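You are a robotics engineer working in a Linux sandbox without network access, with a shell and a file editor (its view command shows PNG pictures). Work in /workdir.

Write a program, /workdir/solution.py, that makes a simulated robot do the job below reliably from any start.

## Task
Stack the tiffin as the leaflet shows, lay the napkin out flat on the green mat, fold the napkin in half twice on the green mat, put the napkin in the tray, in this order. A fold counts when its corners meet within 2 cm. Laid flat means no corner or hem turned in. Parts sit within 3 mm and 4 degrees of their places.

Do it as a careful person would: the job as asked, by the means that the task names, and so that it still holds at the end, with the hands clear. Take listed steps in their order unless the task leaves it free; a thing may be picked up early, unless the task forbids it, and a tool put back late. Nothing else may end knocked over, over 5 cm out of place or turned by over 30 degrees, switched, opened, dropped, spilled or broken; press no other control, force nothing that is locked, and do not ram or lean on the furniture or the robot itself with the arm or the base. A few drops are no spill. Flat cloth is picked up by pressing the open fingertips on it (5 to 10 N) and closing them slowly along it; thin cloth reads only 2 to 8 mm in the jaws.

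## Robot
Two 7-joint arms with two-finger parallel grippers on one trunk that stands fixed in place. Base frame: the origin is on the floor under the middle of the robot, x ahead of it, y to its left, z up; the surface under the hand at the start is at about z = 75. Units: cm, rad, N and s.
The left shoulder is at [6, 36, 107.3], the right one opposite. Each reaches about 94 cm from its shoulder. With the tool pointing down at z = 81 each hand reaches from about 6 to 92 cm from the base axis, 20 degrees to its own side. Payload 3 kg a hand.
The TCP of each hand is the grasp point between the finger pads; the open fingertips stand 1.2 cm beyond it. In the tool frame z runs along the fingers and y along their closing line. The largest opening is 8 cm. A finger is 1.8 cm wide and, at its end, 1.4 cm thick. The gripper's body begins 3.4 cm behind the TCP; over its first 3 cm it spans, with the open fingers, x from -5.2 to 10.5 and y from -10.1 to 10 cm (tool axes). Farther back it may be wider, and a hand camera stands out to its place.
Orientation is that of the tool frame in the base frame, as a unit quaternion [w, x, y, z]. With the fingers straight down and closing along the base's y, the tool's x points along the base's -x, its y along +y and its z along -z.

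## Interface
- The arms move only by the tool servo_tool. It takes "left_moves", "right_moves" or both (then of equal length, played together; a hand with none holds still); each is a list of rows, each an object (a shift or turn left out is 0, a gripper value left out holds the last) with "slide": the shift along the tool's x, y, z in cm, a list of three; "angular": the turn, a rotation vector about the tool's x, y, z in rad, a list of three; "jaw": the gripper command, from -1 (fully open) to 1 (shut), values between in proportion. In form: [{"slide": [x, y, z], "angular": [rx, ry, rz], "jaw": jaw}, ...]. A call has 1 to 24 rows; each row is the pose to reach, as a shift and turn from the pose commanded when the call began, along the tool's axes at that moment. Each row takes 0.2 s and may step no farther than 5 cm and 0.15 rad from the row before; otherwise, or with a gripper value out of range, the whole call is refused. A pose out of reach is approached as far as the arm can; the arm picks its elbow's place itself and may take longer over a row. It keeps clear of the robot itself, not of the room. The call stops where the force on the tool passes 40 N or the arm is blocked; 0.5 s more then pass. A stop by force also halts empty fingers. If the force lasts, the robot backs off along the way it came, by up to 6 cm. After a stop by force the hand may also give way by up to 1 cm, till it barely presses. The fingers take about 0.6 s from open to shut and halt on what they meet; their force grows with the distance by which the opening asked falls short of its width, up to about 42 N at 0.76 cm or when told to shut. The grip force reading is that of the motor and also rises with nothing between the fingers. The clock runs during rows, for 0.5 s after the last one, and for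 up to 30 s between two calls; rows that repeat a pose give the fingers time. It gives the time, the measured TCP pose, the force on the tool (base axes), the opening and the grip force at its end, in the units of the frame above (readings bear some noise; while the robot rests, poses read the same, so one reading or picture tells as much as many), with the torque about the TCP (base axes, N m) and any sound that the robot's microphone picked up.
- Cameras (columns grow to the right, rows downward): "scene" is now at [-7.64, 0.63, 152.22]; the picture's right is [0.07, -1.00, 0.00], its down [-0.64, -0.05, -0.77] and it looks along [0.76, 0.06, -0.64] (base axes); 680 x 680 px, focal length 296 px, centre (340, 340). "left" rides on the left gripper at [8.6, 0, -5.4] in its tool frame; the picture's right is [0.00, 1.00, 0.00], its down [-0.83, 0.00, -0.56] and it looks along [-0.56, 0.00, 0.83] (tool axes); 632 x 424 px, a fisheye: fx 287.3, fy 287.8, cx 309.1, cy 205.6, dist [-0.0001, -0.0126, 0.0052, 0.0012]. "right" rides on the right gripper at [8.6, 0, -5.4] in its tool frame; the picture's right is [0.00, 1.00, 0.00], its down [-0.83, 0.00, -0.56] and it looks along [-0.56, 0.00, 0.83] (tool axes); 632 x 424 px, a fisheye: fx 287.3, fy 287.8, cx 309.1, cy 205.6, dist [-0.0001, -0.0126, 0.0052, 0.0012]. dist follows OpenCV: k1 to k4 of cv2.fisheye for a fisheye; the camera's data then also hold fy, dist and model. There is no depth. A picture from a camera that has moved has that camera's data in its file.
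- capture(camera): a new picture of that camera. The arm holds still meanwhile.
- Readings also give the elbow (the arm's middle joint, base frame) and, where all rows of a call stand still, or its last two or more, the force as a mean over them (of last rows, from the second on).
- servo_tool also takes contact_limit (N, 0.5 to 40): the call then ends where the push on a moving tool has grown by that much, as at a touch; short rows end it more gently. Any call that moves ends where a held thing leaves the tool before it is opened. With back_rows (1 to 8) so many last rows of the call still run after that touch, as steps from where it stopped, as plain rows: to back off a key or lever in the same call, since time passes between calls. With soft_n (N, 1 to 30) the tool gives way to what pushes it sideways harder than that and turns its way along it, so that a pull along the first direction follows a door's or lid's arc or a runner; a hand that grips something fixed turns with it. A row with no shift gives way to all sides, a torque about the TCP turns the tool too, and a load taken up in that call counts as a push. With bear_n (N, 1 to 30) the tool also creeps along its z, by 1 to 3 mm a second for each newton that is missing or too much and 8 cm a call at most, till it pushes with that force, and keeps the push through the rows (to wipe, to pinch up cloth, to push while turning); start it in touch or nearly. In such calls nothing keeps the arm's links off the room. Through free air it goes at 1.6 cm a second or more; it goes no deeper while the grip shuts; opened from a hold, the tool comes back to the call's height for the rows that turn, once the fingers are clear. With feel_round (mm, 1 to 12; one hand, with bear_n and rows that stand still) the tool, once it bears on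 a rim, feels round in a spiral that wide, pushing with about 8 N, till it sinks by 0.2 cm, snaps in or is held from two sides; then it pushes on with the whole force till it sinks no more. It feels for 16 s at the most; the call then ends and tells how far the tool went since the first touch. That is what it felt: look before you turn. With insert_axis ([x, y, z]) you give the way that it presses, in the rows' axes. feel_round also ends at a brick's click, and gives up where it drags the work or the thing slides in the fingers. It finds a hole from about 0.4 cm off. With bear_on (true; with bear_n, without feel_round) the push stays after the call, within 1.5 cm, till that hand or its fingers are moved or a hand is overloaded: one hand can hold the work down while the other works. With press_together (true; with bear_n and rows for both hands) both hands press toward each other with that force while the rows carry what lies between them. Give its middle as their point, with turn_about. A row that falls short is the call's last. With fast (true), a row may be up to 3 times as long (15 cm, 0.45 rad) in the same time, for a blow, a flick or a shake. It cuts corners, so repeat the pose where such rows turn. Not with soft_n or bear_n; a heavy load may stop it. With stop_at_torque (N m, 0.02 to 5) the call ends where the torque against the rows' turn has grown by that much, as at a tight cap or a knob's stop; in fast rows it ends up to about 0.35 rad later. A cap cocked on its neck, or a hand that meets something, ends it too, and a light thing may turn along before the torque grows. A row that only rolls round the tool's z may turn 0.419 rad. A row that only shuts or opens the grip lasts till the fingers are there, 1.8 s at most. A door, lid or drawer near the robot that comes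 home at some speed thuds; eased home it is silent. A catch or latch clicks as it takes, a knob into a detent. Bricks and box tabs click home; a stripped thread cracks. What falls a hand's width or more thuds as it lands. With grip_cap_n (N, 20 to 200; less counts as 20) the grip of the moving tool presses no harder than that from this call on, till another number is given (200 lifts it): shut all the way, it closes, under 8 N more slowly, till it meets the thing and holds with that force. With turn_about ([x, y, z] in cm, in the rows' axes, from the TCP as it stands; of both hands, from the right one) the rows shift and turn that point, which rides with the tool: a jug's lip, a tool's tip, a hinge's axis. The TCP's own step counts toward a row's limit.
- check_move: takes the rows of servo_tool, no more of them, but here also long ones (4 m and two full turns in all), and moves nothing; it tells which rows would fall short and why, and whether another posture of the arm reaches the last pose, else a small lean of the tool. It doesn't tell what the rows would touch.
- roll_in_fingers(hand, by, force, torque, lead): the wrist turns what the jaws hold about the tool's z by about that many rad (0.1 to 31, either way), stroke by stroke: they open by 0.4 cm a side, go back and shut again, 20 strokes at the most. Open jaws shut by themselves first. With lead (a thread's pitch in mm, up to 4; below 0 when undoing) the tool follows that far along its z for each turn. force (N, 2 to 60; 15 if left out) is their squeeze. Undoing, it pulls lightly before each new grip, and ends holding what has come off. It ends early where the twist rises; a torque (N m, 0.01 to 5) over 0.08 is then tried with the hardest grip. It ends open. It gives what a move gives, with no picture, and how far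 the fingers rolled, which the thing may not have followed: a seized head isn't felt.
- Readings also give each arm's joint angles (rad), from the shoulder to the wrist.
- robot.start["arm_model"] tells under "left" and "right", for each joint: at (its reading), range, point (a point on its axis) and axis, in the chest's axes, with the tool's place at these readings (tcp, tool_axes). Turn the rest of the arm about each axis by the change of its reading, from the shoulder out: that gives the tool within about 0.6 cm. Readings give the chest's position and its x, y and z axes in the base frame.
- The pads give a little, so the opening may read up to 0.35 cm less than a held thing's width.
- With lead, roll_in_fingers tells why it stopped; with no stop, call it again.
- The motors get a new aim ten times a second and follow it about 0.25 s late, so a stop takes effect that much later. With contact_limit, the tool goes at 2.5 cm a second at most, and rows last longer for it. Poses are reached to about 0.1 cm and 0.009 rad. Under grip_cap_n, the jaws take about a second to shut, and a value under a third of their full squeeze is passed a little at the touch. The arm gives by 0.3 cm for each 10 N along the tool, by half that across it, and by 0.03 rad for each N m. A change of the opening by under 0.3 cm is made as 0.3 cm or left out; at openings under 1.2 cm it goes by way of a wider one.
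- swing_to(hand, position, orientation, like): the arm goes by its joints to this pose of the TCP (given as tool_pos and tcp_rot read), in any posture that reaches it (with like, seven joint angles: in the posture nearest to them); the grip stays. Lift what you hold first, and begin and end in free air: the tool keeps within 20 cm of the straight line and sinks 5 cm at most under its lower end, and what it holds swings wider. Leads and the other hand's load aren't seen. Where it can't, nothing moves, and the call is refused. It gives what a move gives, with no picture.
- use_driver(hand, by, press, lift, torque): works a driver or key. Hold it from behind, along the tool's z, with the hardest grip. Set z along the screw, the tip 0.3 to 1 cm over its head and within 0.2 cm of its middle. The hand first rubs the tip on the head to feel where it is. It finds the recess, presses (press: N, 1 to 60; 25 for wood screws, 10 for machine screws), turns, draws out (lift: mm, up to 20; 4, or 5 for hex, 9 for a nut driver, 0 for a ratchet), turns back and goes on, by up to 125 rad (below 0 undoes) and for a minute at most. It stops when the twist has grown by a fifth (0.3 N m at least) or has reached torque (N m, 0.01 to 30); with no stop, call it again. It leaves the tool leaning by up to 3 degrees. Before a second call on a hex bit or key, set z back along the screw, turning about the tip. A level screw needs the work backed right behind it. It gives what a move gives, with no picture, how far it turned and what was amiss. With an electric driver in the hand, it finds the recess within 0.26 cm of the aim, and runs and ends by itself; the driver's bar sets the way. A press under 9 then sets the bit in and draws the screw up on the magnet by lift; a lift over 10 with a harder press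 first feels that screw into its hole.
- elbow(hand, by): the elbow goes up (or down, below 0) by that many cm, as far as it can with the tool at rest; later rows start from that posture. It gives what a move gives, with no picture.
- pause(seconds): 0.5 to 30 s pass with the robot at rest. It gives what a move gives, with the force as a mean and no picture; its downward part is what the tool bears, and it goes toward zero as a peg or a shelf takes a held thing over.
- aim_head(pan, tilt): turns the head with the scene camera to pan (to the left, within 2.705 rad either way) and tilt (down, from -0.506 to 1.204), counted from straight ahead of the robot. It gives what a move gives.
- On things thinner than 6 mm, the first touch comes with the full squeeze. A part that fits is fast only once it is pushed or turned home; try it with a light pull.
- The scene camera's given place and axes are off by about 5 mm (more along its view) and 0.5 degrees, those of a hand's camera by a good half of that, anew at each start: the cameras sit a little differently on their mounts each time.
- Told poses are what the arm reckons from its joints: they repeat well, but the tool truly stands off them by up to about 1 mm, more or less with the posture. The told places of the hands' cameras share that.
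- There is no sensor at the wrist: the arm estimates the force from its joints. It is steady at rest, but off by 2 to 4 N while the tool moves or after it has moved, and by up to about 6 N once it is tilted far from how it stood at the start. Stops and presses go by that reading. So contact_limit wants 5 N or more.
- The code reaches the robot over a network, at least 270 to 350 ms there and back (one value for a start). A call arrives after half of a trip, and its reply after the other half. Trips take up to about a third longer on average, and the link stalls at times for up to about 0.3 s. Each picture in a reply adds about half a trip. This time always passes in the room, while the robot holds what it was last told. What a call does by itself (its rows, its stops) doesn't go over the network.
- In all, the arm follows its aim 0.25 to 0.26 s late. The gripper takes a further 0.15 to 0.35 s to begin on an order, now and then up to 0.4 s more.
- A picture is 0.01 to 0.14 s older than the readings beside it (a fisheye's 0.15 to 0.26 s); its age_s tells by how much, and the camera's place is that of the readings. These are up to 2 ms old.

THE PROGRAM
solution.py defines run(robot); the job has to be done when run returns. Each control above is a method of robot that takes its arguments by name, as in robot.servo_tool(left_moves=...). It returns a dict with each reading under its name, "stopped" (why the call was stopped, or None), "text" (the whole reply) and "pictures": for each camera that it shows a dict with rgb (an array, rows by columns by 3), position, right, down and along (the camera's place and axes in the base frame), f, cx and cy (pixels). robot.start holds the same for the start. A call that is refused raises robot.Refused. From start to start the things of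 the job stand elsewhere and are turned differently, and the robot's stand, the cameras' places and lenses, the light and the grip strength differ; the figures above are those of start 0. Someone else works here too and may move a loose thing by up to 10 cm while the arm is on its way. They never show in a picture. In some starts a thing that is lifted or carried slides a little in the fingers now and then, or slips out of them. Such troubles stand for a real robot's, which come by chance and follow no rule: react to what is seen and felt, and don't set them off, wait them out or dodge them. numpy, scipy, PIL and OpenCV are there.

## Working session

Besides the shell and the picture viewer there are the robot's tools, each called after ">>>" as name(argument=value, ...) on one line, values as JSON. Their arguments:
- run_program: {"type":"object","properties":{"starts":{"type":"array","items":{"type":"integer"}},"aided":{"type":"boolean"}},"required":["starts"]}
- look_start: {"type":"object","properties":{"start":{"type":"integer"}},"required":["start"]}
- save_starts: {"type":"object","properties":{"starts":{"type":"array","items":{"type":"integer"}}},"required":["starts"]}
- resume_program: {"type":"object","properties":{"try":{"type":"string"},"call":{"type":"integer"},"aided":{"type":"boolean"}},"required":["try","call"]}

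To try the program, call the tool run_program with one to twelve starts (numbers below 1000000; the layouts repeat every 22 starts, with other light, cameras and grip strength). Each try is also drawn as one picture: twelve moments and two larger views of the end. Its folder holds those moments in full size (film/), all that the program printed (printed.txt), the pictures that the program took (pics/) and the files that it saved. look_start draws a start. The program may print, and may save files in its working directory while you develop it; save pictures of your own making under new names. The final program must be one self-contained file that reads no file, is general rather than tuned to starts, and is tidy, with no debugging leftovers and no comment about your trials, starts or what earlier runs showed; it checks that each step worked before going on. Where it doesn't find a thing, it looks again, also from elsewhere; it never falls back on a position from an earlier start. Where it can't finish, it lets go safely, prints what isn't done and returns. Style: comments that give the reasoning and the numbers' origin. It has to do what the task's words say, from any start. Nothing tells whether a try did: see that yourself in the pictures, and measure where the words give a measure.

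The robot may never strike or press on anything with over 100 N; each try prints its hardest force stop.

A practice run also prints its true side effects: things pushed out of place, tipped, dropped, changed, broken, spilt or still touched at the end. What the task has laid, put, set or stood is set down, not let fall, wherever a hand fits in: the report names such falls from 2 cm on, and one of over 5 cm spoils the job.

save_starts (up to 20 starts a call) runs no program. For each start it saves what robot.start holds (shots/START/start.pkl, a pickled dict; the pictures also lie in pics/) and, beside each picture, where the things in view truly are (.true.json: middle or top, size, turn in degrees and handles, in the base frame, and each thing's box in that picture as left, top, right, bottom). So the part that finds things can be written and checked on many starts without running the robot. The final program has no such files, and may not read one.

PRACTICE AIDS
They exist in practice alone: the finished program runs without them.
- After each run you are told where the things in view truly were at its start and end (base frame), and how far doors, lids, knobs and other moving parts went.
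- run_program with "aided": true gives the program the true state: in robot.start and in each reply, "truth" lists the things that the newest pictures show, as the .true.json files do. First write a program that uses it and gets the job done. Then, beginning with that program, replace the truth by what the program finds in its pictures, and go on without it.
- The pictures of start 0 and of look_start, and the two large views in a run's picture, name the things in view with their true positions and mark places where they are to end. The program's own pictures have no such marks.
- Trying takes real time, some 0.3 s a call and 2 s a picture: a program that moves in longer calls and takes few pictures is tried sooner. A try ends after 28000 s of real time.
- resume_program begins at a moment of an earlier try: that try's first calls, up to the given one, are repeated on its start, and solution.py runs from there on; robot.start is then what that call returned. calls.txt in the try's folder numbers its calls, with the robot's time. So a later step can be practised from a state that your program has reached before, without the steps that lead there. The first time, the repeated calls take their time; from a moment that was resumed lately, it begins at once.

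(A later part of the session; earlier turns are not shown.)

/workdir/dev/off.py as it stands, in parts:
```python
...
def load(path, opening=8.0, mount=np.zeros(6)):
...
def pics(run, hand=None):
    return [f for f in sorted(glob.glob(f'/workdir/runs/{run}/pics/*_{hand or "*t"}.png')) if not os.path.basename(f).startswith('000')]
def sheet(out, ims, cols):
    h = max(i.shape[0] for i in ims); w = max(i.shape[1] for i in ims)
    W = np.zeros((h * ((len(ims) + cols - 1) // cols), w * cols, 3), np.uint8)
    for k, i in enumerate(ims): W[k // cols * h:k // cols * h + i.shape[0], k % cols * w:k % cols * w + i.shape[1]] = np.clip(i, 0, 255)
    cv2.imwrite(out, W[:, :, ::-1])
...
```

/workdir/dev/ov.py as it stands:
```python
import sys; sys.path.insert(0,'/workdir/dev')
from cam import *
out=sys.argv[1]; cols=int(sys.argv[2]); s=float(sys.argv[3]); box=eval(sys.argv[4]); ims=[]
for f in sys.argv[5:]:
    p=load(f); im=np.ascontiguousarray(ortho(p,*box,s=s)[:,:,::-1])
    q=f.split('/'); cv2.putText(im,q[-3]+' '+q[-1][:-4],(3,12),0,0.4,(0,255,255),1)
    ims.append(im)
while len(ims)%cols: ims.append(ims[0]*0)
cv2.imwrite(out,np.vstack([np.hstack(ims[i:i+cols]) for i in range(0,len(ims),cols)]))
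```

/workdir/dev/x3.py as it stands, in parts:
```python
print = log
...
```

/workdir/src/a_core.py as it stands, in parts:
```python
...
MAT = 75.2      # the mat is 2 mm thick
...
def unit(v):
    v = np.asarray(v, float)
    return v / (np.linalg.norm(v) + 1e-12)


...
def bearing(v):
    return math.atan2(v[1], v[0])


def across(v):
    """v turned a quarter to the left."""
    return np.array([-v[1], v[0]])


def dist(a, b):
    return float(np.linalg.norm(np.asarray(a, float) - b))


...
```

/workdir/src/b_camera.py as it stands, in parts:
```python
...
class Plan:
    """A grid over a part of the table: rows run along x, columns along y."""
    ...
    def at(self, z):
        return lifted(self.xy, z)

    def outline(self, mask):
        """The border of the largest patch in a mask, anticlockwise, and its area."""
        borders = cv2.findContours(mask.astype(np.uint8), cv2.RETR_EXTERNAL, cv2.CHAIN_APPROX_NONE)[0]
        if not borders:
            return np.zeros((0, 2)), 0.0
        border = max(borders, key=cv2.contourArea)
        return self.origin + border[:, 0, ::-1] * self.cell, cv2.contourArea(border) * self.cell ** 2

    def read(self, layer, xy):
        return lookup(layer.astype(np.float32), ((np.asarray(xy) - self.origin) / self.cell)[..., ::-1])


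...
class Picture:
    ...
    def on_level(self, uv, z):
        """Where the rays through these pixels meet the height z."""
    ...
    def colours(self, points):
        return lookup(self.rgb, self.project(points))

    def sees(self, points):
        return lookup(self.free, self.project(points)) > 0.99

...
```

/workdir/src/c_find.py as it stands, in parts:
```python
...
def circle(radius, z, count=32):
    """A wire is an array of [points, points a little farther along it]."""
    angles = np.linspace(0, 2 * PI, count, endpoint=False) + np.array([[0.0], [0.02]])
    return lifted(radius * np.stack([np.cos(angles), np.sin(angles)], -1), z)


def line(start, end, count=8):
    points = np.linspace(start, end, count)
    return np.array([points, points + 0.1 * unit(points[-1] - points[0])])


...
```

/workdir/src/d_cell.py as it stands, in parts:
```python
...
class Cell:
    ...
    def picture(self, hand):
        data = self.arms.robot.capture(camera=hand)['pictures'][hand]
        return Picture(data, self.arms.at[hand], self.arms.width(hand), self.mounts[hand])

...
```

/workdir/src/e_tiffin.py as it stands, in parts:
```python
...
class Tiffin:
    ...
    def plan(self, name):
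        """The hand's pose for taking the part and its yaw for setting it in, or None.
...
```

```bash
cd /workdir; ls -d runs/008*; rm -f v/a.png; python3 dev/ov.py v/a.png 4 8 "(42,90,-22,26)" $(ls runs/008_start*/pics/01[45]_left.png | head -4) $(ls runs/008_start*/pics/02[89]_right.png | head -4) 2>&1 | tail -3; cat dev/e5.py | head -70
```

```text
runs/008_start0
runs/008_start10
runs/008_start2
runs/008_start7
def run(robot):
    b = Bot(robot)
    s = sid(robot)
    c = np.array(truth(robot.start, 'napkin')['own_corners'])
    dy = truth(robot.start, 'green mat', 'top')['top'][1] - 2.5
    y0 = 2.5 + dy
    V = {0: ((80.8, -43.0), (0, -1), 4), 2: ((78.1, -38.3), (-0.85, -0.53), 4), 7: ((75.5, -33.8), (-1, 0.15), 4),
         10: ((83.3, -24.3), (-0.7, 0.7), 4), 6: ((80.8, -43.0), (0, -1), 4), 9: ((78.1, -38.3), (-0.85, -0.53), 4)}
    q, n, w = V[s]
    yaw = wrap(math.atan2(n[1], n[0]) - PI / 2, -PI / 2 + 0.1)
    h = 'right'
    b.move(left=[([45, y0 + 38, 104], down(0))], right=[([76, -34 + dy, 97], down(0))])
    c2 = nap(b, h)
    g = np.array(q) + c2[0, :2] - [83, -24]
    pinch(b, {h: (g, down(yaw))}, w=w)
    T = np.array([62, y0 + 6]); u = unit([-22, -20])
    b.move(right=[([*g, 86], down(yaw)), reachable(h, [66, -25 + dy, 116], down(yaw)), reachable(h, [*T, 116], down(0.7))])
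    b.call('pause', seconds=1)
    c = nap(b, 'scene', 'hang')
    k = int(np.argmin(c[:, 2])); L = 116 - c[k, 2]
    log('hang', L, k)
    b.move(step=2.5, right=[reachable(h, [*T, 75.5 + L], down(0.7)), ([*(T + u * (L - 5)), 83], down(0.7))])
    b.go('left', [T[0] - 4, T[1] + 4, 102], down(0, -0.2))
    c = nap(b, 'left', 'trail')
    d = unit(c[k, :2] - b.pos(h)[:2])
    yl = wrap(math.atan2(d[1], d[0]) - PI / 2, -PI / 2)
    pinch(b, {'left': (c[k, :2] - 0.5 * d, down(yl))}, z=75.2)
    nap(b, 'left', 'tip')
    D = L - 3.5
    yL, yR = y0 + 12, y0 + 12 - D
    R0 = down(0)
    b.move(step=3, left=[(b.pos('left') + [0, 0, 20], None), reachable('left', [64, yL, 104], R0)], right=[(b.pos(h) + [0, 0, 12], None), reachable(h, [64, yR, 104], R0)])
    say(b, 'stretched', 'left'); say(b, 'stretched', h)
    b.call('pause', seconds=1)
    nap(b, 'scene', 'two')
    b.move(step=2, left=[([42, yL + 2, 81], R0), ([37, yL + 5, 77.5], R0)], right=[([42, yR + 2, 81], R0), ([37, yR + 5, 77.5], R0)])
    b.grip(h, [3] * 3)
    b.move(right=[(b.pos(h) + [0, 0, 10], R0), ([50, y0 - 10, 105], down(0, -0.37))])
    c = nap(b, h, 'triangle')
    j = max([(k + 1) % 4, (k - 1) % 4], key=lambda j: c[j, 0] + 0.5 * c[j, 1])
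    e1 = unit(c[k, :2] - c[j, :2])
    e2 = np.array([-e1[1], e1[0]])
    if e2[0] > 0: e2 = -e2
    d = -(e1 + e2) / 2 ** 0.5
    yr = wrap(math.atan2(d[1], d[0]) - PI / 2, 0)
    log('corner', j, c[j], d, yr)
    pinch(b, {h: (c[j, :2] - 0.5 * d, down(yr))}, z=75.2)
    R9 = down(PI / 2)
    two = lambda x, z: dict(left=reachable('left', [x, y0 + 11, z], R9), right=reachable(h, [x, y0 - 13, z], R9))
    path = lambda *pts: {k: [two(*p)[k] for p in pts] for k in HANDS}
    b.move(step=3, left=[(b.pos('left') + [0, 0, 12], None), two(56, 108)['left']], right=[(b.pos(h) + [0, 0, 12], None), two(56, 108)[h]])
    say(b, 'stretched', 'left'); say(b, 'stretched', h)
    b.call('pause', seconds=1)
    nap(b, 'scene', 'open')
    b.move(step=2, **path((82, 106), (56, 80), (52.5, 76.8)))
    b.grip(HANDS, [3] * 4)
    b.move(left=[([51, y0 + 11, 96], R9), ([40, y0 + 36, 104], R0)], right=[([51, y0 - 13, 96], R9), reachable(h, [64, y0, 108], down(0, -0.37))])
    b.grip(h, [8] * 2)
    nap(b, h, 'flat')
```

View /workdir/v/a.png

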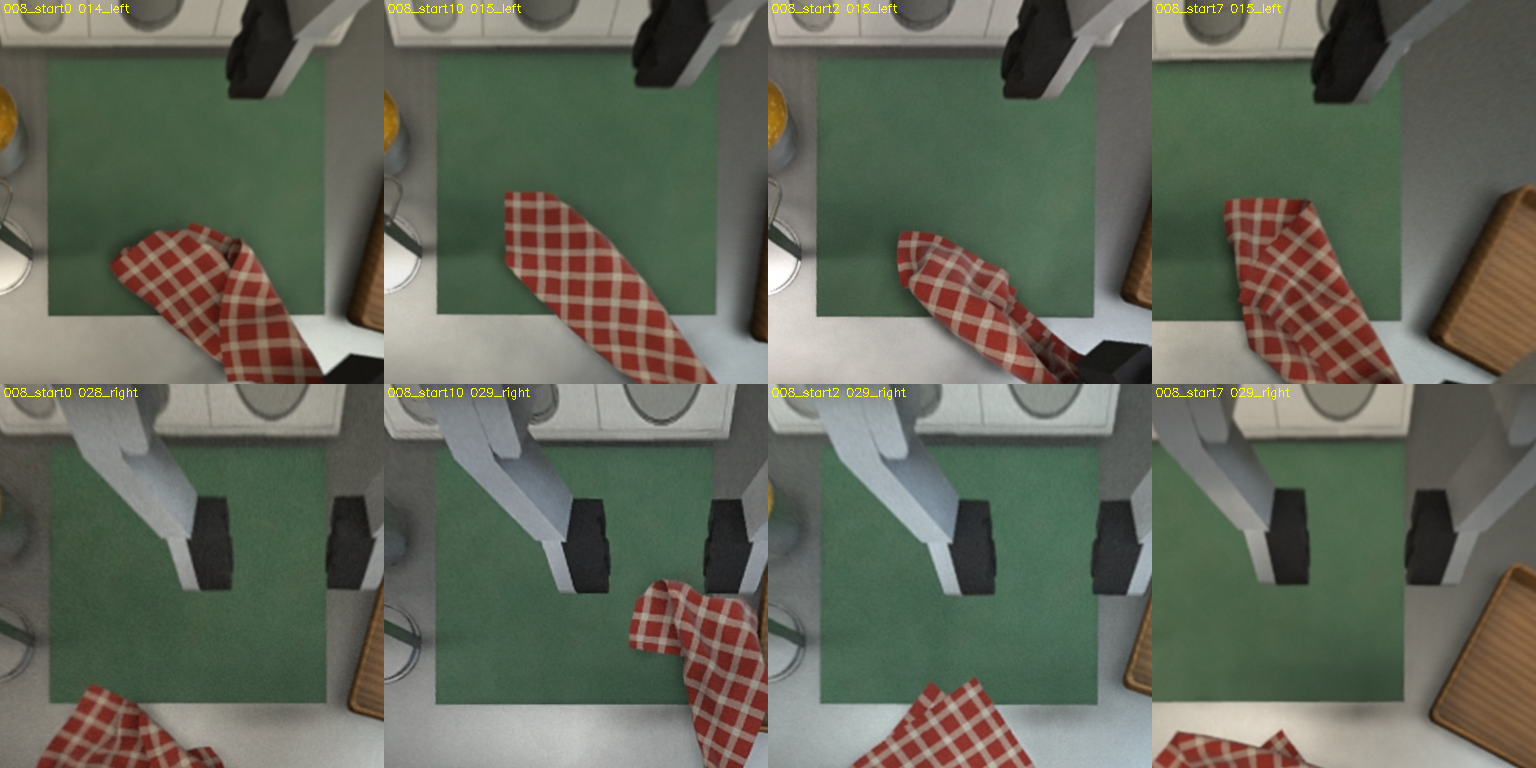

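```bash
cd /workdir; cat > src/f_sight.py <<'E'


# ---------------------------------------------------------------- seeing the napkin

NAPKIN = 27.3       # its side, measured lying flat


def redness(rgb):
    """About 0.45 on the napkin's checks, and near 0 or below on steel, wood, food and the mat in any light."""
    r, g, b = np.moveaxis(rgb + 6.0, -1, 0)
    return (r - g) / (r + g) - (g - b) / (g + b)


def disc(radius):
    return cv2.getStructuringElement(cv2.MORPH_ELLIPSE, (2 * round(radius) + 1,) * 2)


class Side:
    """A straight stretch of the napkin's outline. `hem` is near 1 if it runs with the stripes, as a hem does."""

    def __init__(self, start, end, hem):
        self.start, self.end, self.hem = start, end, hem
        self.length = dist(start, end)
        self.along = unit(end - start)
        self.out = -across(self.along)


class Sight:
    """The napkin as a picture shows it from above: its border, area and sides (anticlockwise)."""

    def __init__(self, picture, centre, half=32.0, z=MAT + 0.15):
        self.plan = plan = Plan(centre, half, 0.125)
        seen = picture.sees(plan.at(z))
        self.red = cv2.GaussianBlur(redness(picture.colours(plan.at(z))) * seen, (0, 0), 0.8)
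        checks = self.red[self.red > 0.15]
        level = 0.45 * np.percentile(checks, 75) if len(checks) > 300 else 1.0
        # The pale stripes between the checks are 0.9 wide.
        mask = cv2.morphologyEx((self.red > level).astype(np.uint8), cv2.MORPH_OPEN, disc(1))
        mask = cv2.morphologyEx(mask, cv2.MORPH_CLOSE, disc(1.0 / plan.cell))
        self.border, self.area = plan.outline(mask)
        self.found = self.area > 40
        if not self.found:
            return
        self.centre = self.border.mean(0)
        self.whole = bool(plan.read(cv2.erode(seen.astype(np.uint8), disc(4), borderValue=0), self.border).min() > 0.5)
        gx, gy = np.gradient(self.red)
        slope = (gx + 1j * gy) * cv2.erode(mask, disc(3))
        self.weave = slope ** 4 / (np.abs(slope) ** 2 + 1e-9)     # alike for stripes that cross at right angles
        corners = cv2.approxPolyDP(self.border.astype(np.float32), 0.6, True)[:, 0].astype(float)
        self.sides = [Side(p, q, self.runs_with_stripes(p, q)) for p, q in zip(corners, np.roll(corners, -1, 0))]

    def runs_with_stripes(self, start, end):
        along = unit(end - start)
        band = np.linspace(start, end, 60)[:, None] + np.linspace(0.4, 2.6, 12)[:, None] * across(along)
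        weave = self.plan.read(self.weave.real, band) + 1j * self.plan.read(self.weave.imag, band)
        return float((weave.sum() * np.exp(-4j * bearing(along))).real / (np.abs(weave).sum() + 1e-9))
E
cat >> dev/off.py <<'E'
def draw(S, pic, label='', box=None, px=7, marks=()):
    c = S.centre if box is None else np.array(box[:2]); h = 23 if box is None else box[2]
    pl = Plan(c, h, 1 / px); im = np.ascontiguousarray(np.clip(pic.colours(pl.at(MAT + .15)) * 1.15, 0, 255)[::-1, ::-1]).astype(np.uint8); n = im.shape[0] - 1
    uv = lambda p: (int(round(n - (p[1] - pl.origin[1]) * px)), int(round(n - (p[0] - pl.origin[0]) * px)))
    for s in getattr(S, 'sides', []):
        cv2.line(im, uv(s.start + s.out * .5), uv(s.end + s.out * .5), (0, 255, 255) if s.hem > 0.4 else (255, 255, 0) if s.hem > 0.1 else (0, 0, 255), 1)
        if s.length > 9: cv2.putText(im, '%.0f' % s.length, uv((s.start + s.end) / 2 + s.out * 2), 0, 0.35, (255, 255, 255), 1)
    for m in marks: cv2.circle(im, uv(m), 3, (255, 0, 255), -1)
    cv2.putText(im, '%s A%.0f %s' % (label, S.area, '' if getattr(S, 'whole', 0) else 'cut'), (3, 12), 0, 0.4, (255, 255, 0), 1)
    return im
E
cat > dev/t9.py <<'E'
exec(open('/workdir/dev/off.py').read())
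import time
F=[f'039_start{s}/pics/023_right' for s in (0,1,7,12,19)]+['008_start10/pics/015_left','008_start7/pics/015_left','008_start2/pics/029_right','015_start2/pics/052_right','016_start2/pics/073_right','017_start2/pics/067_right','021_start2/pics/109_right','024_start2/pics/102_right','029_start2/pics/134_right','038_start2/pics/212_left']
ims=[]
for f in F:
    g=glob.glob('/workdir/runs/'+f+'.png') or pics(f.split('/')[0],'right')[-1:]
    p=load(g[0]); t=time.time(); S=Sight(p,p.on_level(np.array([309,205.]),MAT)); 
    ims.append(draw(S,p,f[:11],px=6.5))
print(time.time()-t)
sheet('/workdir/v/a.png',ims,5)
E
rm -f v/a.png; python3 dev/t9.py
```

```text
0.043653011322021484
```

View /workdir/v/a.png

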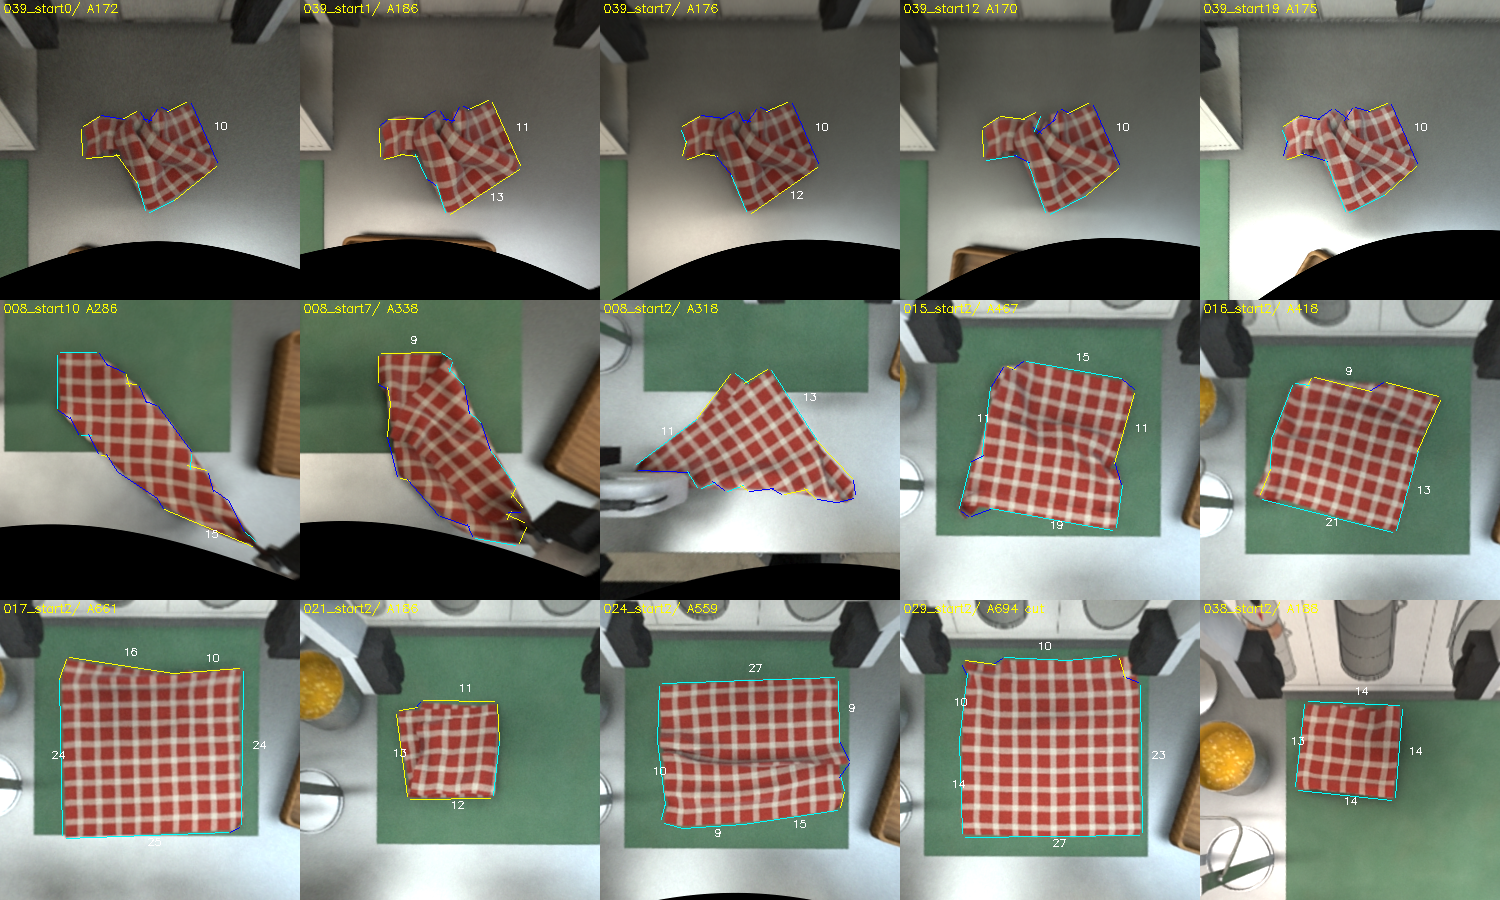

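```bash
cd /workdir; ls; ls src dev runs | head -120; wc -l src/*.py dev/*.py
```

```text
dev
pics
runs
shots
solution.py
src
start0
v
dev:
aid.py
base.py
cal039.pkl
cam.py
crop.py
dbg.py
e1.py
e2.py
e3.py
e4.py
e5.py
e6.py
e7.py
e8.py
e9.py
ids.py
last.sh
mk.sh
mont.py
off.py
ov.py
prim.py
t1.py
t2.py
t3.py
t4.py
t5.py
t6.py
t7.py
t8.py
t9.py
tif.py
x1.py
x2.py
x3.py
x4.py

runs:
003_start0
004_start0
005_start0
006_start0
006_start2
006_start3
007_start0
007_start10
007_start2
007_start4
007_start7
007_start8
008_start0
008_start10
008_start2
008_start7
009_start2
010_start2
011_start2
012_start2
013_start2
014_start2
015_start2
016_start2
017_start2
018_start2
019_start2
020_start2
021_start2
022_start2
023_start2
024_start2
025_start2
026_start2
027_start2
028_start2
029_start2
030_start2
031_start2
032_start2
033_start2
034_start2
035_start2
036_start2
037_start2
038_start2
039_start0
039_start1
039_start10
039_start12
039_start13
039_start16
039_start19
039_start21
039_start3
039_start5
039_start6
039_start7
040_start0
040_start1
040_start12
040_start19
040_start25
040_start28
040_start31
040_start36
041_start0
041_start19
042_start0
043_start0
044_start1
044_start12
044_start19
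044_start25
044_start28
044_start31
044_start36
044_start47

src:
a_core.py
  151 src/a_core.py
  225 src/b_camera.py
   69 src/c_find.py
   90 src/d_cell.py
  224 src/e_tiffin.py
   56 src/f_sight.py
   76 dev/aid.py
  144 dev/base.py
   40 dev/cam.py
   15 dev/crop.py
   47 dev/dbg.py
   27 dev/e1.py
   47 dev/e2.py
   27 dev/e3.py
   23 dev/e4.py
   59 dev/e5.py
   24 dev/e6.py
   22 dev/e7.py
   24 dev/e8.py
   13 dev/e9.py
    3 dev/ids.py
   14 dev/mont.py
   49 dev/off.py
    9 dev/ov.py
  173 dev/prim.py
   11 dev/t1.py
   22 dev/t2.py
   16 dev/t3.py
   13 dev/t4.py
   11 dev/t5.py
   25 dev/t6.py
   15 dev/t7.py
    8 dev/t8.py
   10 dev/t9.py
   15 dev/tif.py
   13 dev/x1.py
   14 dev/x2.py
   13 dev/x3.py
   21 dev/x4.py
 1858 total
```

```bash
cd /workdir; cat src/a_core.py src/b_camera.py
```

```text
"""Stack the tiffin, lay the napkin flat on the mat, fold it twice and put it in the tray.

Units are cm, rad and N, in the base frame. A hand's pose is [x, y, z, yaw, tx, ty]: the TCP, the turn
about the vertical (0: closing along y, camera towards the robot) and the lean of the fingers towards
(tx, ty). Yaw is not wrapped, so that a turn always goes the way that the wrist can follow.
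"""
import collections
import itertools
import math

import cv2
import numpy as np
from scipy import ndimage, optimize
from scipy.spatial.transform import Rotation

PI = math.pi
HANDS = ('left', 'right')
OTHER = {'left': 'right', 'right': 'left'}
SIDE = {'left': 1.0, 'right': -1.0}
SHOULDER = {'left': np.array([6.0, 36.0, 107.3]), 'right': np.array([6.0, -36.0, 107.3])}
TABLE = 75.0    # given with the task
MAT = 75.2      # the mat is 2 mm thick
TIP = 1.35      # the TCP stands this high over a surface when the fingertips touch it


class GiveUp(Exception):
    """A step cannot be finished."""


# ---------------------------------------------------------------- geometry

def unit(v):
    v = np.asarray(v, float)
    return v / (np.linalg.norm(v) + 1e-12)


def heading(angle):
    return np.array([math.cos(angle), math.sin(angle)])


def bearing(v):
    return math.atan2(v[1], v[0])


def across(v):
    """v turned a quarter to the left."""
    return np.array([-v[1], v[0]])


def dist(a, b):
    return float(np.linalg.norm(np.asarray(a, float) - b))


def nearest_turn(angle, to, period=2 * PI):
    return to + (angle - to + period / 2) % period - period / 2


def pose(xy, z, yaw=0.0, lean=(0.0, 0.0)):
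    return np.array([xy[0], xy[1], z, yaw, lean[0], lean[1]], float)


def shifted(p, xy=(0.0, 0.0), z=None):
    """The pose moved sideways by xy and, if given, to the height z."""
    return pose(p[:2] + xy, p[2] if z is None else z, p[3], p[4:])


def tool_axes(p):
    turn = Rotation.from_rotvec([p[5], -p[4], 0.0]) * Rotation.from_rotvec([0.0, 0.0, p[3]])
    return turn.as_matrix() * [-1.0, 1.0, -1.0]


def pose_from(position, quaternion, yaw_near):
    axes = Rotation.from_quat([*quaternion[1:], quaternion[0]]).as_matrix()
    lean = unit(axes[:2, 2]) * math.acos(np.clip(-axes[2, 2], -1, 1))
    upright = Rotation.from_rotvec([-lean[1], lean[0], 0.0]).as_matrix() @ axes
    return pose(position, position[2], nearest_turn(bearing(-upright[:2, 0]), yaw_near), lean)


# ---------------------------------------------------------------- motion

class Arms:
    """Moves the hands through poses in the base frame."""

    def __init__(self, robot):
        self.robot = robot
        self.at = {hand: np.zeros(6) for hand in HANDS}
        self.note(robot.start)

    def note(self, reply):
        self.reply = reply
        for hand in HANDS:
            self.at[hand] = pose_from(reply[hand + '_tool_pos'], reply[hand + '_tcp_rot'], self.at[hand][3])
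        return reply

    def width(self, hand):
        return self.reply[hand + '_gripper_width']

    def holds(self, hand):
        """Shut on nothing the jaws read 0; cloth or a tin's wall keeps them 1.5 mm or more apart."""
        return self.width(hand) > 0.05

    def play(self, rows, **options):
        """Plays {hand: [(pose, opening or None), ...]}. False if a call was stopped."""
        base = dict(self.at)
        for first in range(0, len(next(iter(rows.values()))), 24):
            moves = {}
            for hand, path in rows.items():
                axes = tool_axes(base[hand])
                moves[hand + '_moves'] = part = []
                for p, opening in path[first:first + 24]:
                    part.append({'slide': (axes.T @ (p[:3] - base[hand][:3])).tolist(),
                                 'angular': Rotation.from_matrix(axes.T @ tool_axes(p)).as_rotvec().tolist()})
                    if opening is not None:
                        part[-1]['jaw'] = float(np.clip(1 - opening / 4, -1, 1))
                base[hand] = self.at[hand] = p
            if self.note(self.robot.servo_tool(**moves, **options))['stopped']:
                return False
        return True

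    def move(self, ways, step=4.5, opening=None, **options):
        """Takes the hands through {hand: [pose, ...]}, in rows of up to `step` cm.

        The hands pass their n-th poses together. The last row is drawn out, so that the arm has
        settled when the call ends and its reading can stand for the commanded pose.
        """
        hands = list(ways)
        legs = max(len(way) for way in ways.values())
        points = [np.array([self.at[hand] for hand in hands])]
        for leg in range(legs):
            start, end = points[-1], np.array([ways[hand][min(leg, len(ways[hand]) - 1)] for hand in hands])
            shift = np.linalg.norm((end - start)[:, :3], axis=1).max()
            turn = (np.abs(end - start)[:, 3] + np.linalg.norm((end - start)[:, 4:], axis=1)).max()
            count = max(1, math.ceil(shift / step - 1e-6), math.ceil(turn / 0.14))
            points += [start + (end - start) * k / count for k in range(1, count + 1)]
        last = points[-1] - points[-2]
        if np.abs(last[:, :3]).max() > 1.0 or np.abs(last[:, 3:]).max() > 0.04:
            points[-1:] = [points[-1] - last * rest for rest in (0.4, 0.1, 0.0)]
        return self.play({hand: [(p[i], opening) for p in points[1:]] for i, hand in enumerate(hands)}, **options)

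    def go(self, hand, *way, **options):
        return self.move({hand: way}, **options)

    def rise(self, hands, z, **options):
        return self.move({hand: [shifted(self.at[hand], z=max(z, self.at[hand][2]))] for hand in hands}, **options)

    def touch(self, hands, z):
        """Lowers the hands to z at most, 1.5 cm a second, till they meet something. True if they did."""
        return not self.move({hand: [shifted(self.at[hand], z=z)] for hand in hands}, step=0.3, contact_limit=5)

    def jaws(self, hands, *openings, **options):
        return self.play({hand: [(self.at[hand], opening) for opening in openings] for hand in hands}, **options)


# ---------------------------------------------------------------- cameras

CAMERA = np.array([8.6, 0.0, -5.4])     # a hand's camera in its tool frame
CAMERA_TILT = math.atan2(0.56, 0.83)    # it looks this far across the fingers


def stretch(hand, p):
    """Distance from shoulder to wrist, which is 71.9 for a straight arm.

    By the arm model the wrist lies 21 cm behind the TCP and 8.8 cm off the tool's axis.
    """
    fingers = tool_axes(p)[:, 2]
    d = p[:3] - 21.0 * fingers - SHOULDER[hand]
    along = d @ fingers
    return math.hypot(along, math.sqrt(max(d @ d - along ** 2, 0.0)) - 8.8)


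def azimuth(hand, xy):
    return bearing(np.asarray(xy)[:2] - SHOULDER[hand][:2])


def view_pose(hand, target, height, turn=0.0, back=0.0):
    """A pose with the camera `height` over the table and `back` short of the target, or as near as it gets.

    The fingers hide what lies over 15 degrees ahead of the camera's axis, so it aims 10 degrees beyond.
    """
    yaw = azimuth(hand, target) + turn
    for back in np.arange(back, 45.0):
        p = pose((0, 0), 0, yaw, heading(yaw) * (math.atan2(back, height) + 0.17 - CAMERA_TILT))
        p[:3] = np.r_[target[:2] - back * heading(yaw), TABLE + height] - tool_axes(p) @ CAMERA
        if stretch(hand, p) < 69.5:
            break
    return p


class Plan:
    """A grid over a part of the table: rows run along x, columns along y."""

    def __init__(self, centre, half, cell):
        self.cell = cell
        self.origin = np.asarray(centre, float)[:2] - half
        x, y = (np.arange(0, 2 * h + cell, cell) for h in np.broadcast_to(half, 2))
        self.xy = self.origin + np.stack(np.meshgrid(x, y, indexing='ij'), -1)

    def at(self, z):
        return lifted(self.xy, z)

    def outline(self, mask):
        """The border of the largest patch in a mask, anticlockwise, and its area."""
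        borders = cv2.findContours(mask.astype(np.uint8), cv2.RETR_EXTERNAL, cv2.CHAIN_APPROX_NONE)[0]
        if not borders:
            return np.zeros((0, 2)), 0.0
        border = max(borders, key=cv2.contourArea)
        return self.origin + border[:, 0, ::-1] * self.cell, cv2.contourArea(border) * self.cell ** 2

    def read(self, layer, xy):
        return lookup(layer.astype(np.float32), ((np.asarray(xy) - self.origin) / self.cell)[..., ::-1])


def lifted(xy, z):
    xy = np.asarray(xy, float)
    return np.concatenate([xy, np.broadcast_to(z, xy.shape[:-1])[..., None]], -1)


def lookup(image, uv):
    """The image between its pixels; 0 outside it."""
    flat = np.asarray(uv, np.float32).reshape(-1, 2)
    # OpenCV takes maps of under 32768 rows only.
    rows = np.vstack([flat, np.zeros((-len(flat) % 256, 2), np.float32)]).reshape(-1, 256, 2)
    values = cv2.remap(image, rows, None, cv2.INTER_LINEAR).reshape(-1, *image.shape[2:])
    return values[:len(flat)].reshape(np.shape(uv)[:-1] + image.shape[2:])


def box_points(x, y, z, count=(3, 3, 3)):
    return np.array(list(itertools.product(*(np.linspace(*span, n) for span, n in zip((x, y, z), count)))))


def finger_boxes(opening):
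    """Points of the two fingertips and of the knuckles behind them, in the tool frame."""
    y = opening / 2
    return [box_points(*box) * [1, side, 1] for side in (1, -1)
            for box in (((-1, 1), (y, y + 1.6), (-1.2, 1.3)), ((-1.3, 1.3), (y, y + 3.6), (-3.4, -0.9)))]


class Picture:
    """A picture from a hand's camera; `mount` is that camera's shift and turn from its told place."""

    def __init__(self, data, hand_pose, opening, mount):
        self.data, self.hand_pose = data, hand_pose
        self.rgb = np.asarray(data['rgb'], np.float32)
        self.tensors = {}
        self.set_mount(mount)
        # Usable: inside the lens's circle, and neither behind the fingers nor behind the gripper's body.
        self.free = cv2.circle(np.zeros(self.rgb.shape[:2], np.float32), (int(data['cx']), int(data['cy'])),
                               int(1.03 * data['f']), 1, -1)
        body = [box_points((-3, 3), (y, y + 2), (-7, -3.4)) for y in range(-10, 10, 2)]
        for part in finger_boxes(opening) + body:
            self.hide(hand_pose[:3] + part @ tool_axes(hand_pose).T)

    def hide(self, points):
        """Marks what lies behind the body with these corners as unseen, with a margin of 6 pixels."""
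        hull = cv2.convexHull(self.project(points).astype(np.int32))
        cv2.fillConvexPoly(self.free, hull, 0)
        cv2.polylines(self.free, [hull], True, 0, 12)

    def set_mount(self, mount):
        told = np.array([self.data[k] for k in ('right', 'down', 'along')], float).T
        self.position = self.data['position'] + told @ mount[:3]
        self.axes = told @ Rotation.from_rotvec(mount[3:]).as_matrix()

    def project(self, points):
        local = (points - self.position) @ self.axes
        radius = np.hypot(local[..., 0], local[..., 1]) + 1e-9
        angle = np.arctan2(radius, local[..., 2])
        bent = angle * (1 + sum(k * angle ** (2 * i + 2) for i, k in enumerate(self.data['dist'])))
        return (local[..., :2] * (bent / radius)[..., None] * [self.data['f'], self.data['fy']]
                + [self.data['cx'], self.data['cy']])

    def on_level(self, uv, z):
        """Where the rays through these pixels meet the height z."""
        flat = (uv - [self.data['cx'], self.data['cy']]) / [self.data['f'], self.data['fy']]
        bent = angle = np.linalg.norm(flat, axis=-1, keepdims=True) + 1e-9
        for _ in range(5):
            angle = bent / (1 + sum(k * angle ** (2 * i + 2) for i, k in enumerate(self.data['dist'])))
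        rays = np.concatenate([flat * np.sin(angle) / bent, np.cos(angle)], -1) @ self.axes.T
        return self.position[:2] + rays[..., :2] * (z - self.position[2]) / rays[..., 2:]

    def colours(self, points):
        return lookup(self.rgb, self.project(points))

    def sees(self, points):
        return lookup(self.free, self.project(points)) > 0.99

    def edge_fit(self, points, ahead, blur):
        """How well the picture's edges run along a curve (-1 to 1 at each point), and where it is seen.

        `ahead` are points a little farther along the curve. Strong edges count little more than faint
        ones, for steel shows against the steel table as anything from black to pure glare.
        """
        if blur not in self.tensors:
            smooth = cv2.GaussianBlur(self.rgb, (0, 0), 0.8)
            gx, gy = (cv2.Sobel(smooth, cv2.CV_32F, *order) / 8 for order in ((1, 0), (0, 1)))
            tensor = np.dstack([(gx * gx).mean(-1), (gx * gy).mean(-1), (gy * gy).mean(-1)])
            trace = tensor[..., 0] + tensor[..., 2]
            level = cv2.GaussianBlur(trace, (0, 0), 3.0 + blur) + trace + 4.0    # 4: the grain, squared
            self.tensors[blur] = cv2.GaussianBlur(tensor / level[..., None], (0, 0), blur)
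        uv = self.project(points)
        way = self.project(ahead) - uv
        tx, ty = np.moveaxis(way / (np.linalg.norm(way, axis=-1, keepdims=True) + 1e-9), -1, 0)
        xx, xy, yy = np.moveaxis(lookup(self.tensors[blur], uv), -1, 0)
        return (xx - yy) * (ty * ty - tx * tx) - 4 * xy * tx * ty, lookup(self.free, uv) > 0.99


def greenness(rgb):
    return (rgb[..., 1] - np.maximum(rgb[..., 0], rgb[..., 2])) / (rgb[..., 1] + 10)


def rough_mat(picture):
    """The mat as (x, y, turn, length, width), or None."""
    plan = Plan((65, 0), (35, 70), 0.4)
    green = (greenness(picture.colours(plan.at(MAT))) > 0.1) & picture.sees(plan.at(MAT))
    border, area = plan.outline(ndimage.binary_opening(green, iterations=2))
    if area < 600:      # it has to take a napkin of 750 square cm
        return None
    centre, turn, size = bounding_box(border)
    return np.r_[centre, turn, size]


def bounding_box(points):
    """Centre, turn (within 45 degrees of the base's axes) and size of the smallest box round the points."""
    turn = nearest_turn(math.radians(cv2.minAreaRect(points.astype(np.float32))[2]), 0, PI / 2)
    axes = np.array([heading(turn), across(heading(turn))])
    low, high = (points @ axes.T).min(0), (points @ axes.T).max(0)
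    return (low + high) / 2 @ axes, turn, high - low


def mat_edge_pixels(picture, mat):
    """For each of the mat's four sides, the pixels where its green gives way to the table."""
    found = []
    steps = np.linspace(-1.2, 1.2, 49)
    for side in range(4):
        out = heading(mat[2] + side * PI / 2)
        spots = mat[:2] + out * mat[3 + side % 2] / 2 \
            + np.linspace(-0.46, 0.46, 40)[:, None] * across(out) * mat[4 - side % 2]
        lines = lifted(spots[:, None] + steps[:, None] * out, MAT)
        pixels = []
        for spot, rgb, seen in zip(spots, picture.colours(lines), picture.sees(lines).all(1)):
            green = rgb[:, 1] - (rgb[:, 0] + rgb[:, 2]) / 2     # near 0 on any grey, be it glare or shadow
            edge = np.argmax(green < green[:6].mean() / 2)
            if seen and greenness(rgb[:6]).min() > 0.08 and 6 <= edge <= 42 and green[edge - 6] > green[edge + 6] + 8:
                share = (green[edge - 6:edge + 7] - green[edge + 6]) / (green[edge - 6] - green[edge + 6])
                offset = steps[edge - 6] + 0.05 * (np.clip(share, 0, 1).sum() - 0.5)
                pixels.append(picture.project(lifted(spot + out * offset, MAT)))
        found.append(np.reshape(pixels, (-1, 2)))
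    return found


def calibrate(views, mat):
    """Fits the mat and the two cameras' mounts to the mat's edges in {hand: [picture, ...]}.

    Returns the mat, {hand: mount} and the share of the edge points that fit within 1.5 mm.
    """
    mount_error = np.repeat([0.3, 0.006], 3)    # given with the task

    def set_mounts(values):
        mounts = dict(zip(HANDS, values[5:].reshape(2, 6) * mount_error))
        for hand in views:
            for picture in views[hand]:
                picture.set_mount(mounts[hand])
        return mounts

    def misfit(values):
        set_mounts(values)
        errors = [(picture.on_level(pixels, MAT) - values[:2]) @ heading(values[2] + side * PI / 2)
                  - values[3 + side % 2] / 2 for picture, sides in edges for side, pixels in enumerate(sides)]
        return np.concatenate(errors + [0.08 * values[5:]])

    values = np.r_[mat, np.zeros(12)]
    for scale in (0.3, 0.08, 0.05):
        edges = [(picture, mat_edge_pixels(picture, values[:5])) for hand in views for picture in views[hand]]
        values = optimize.least_squares(misfit, values, loss='soft_l1', f_scale=scale).x
    errors = misfit(values)[:-12]
    return values[:5], set_mounts(values), np.sum(np.abs(errors) < 0.15) / max(len(errors), 300)
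```

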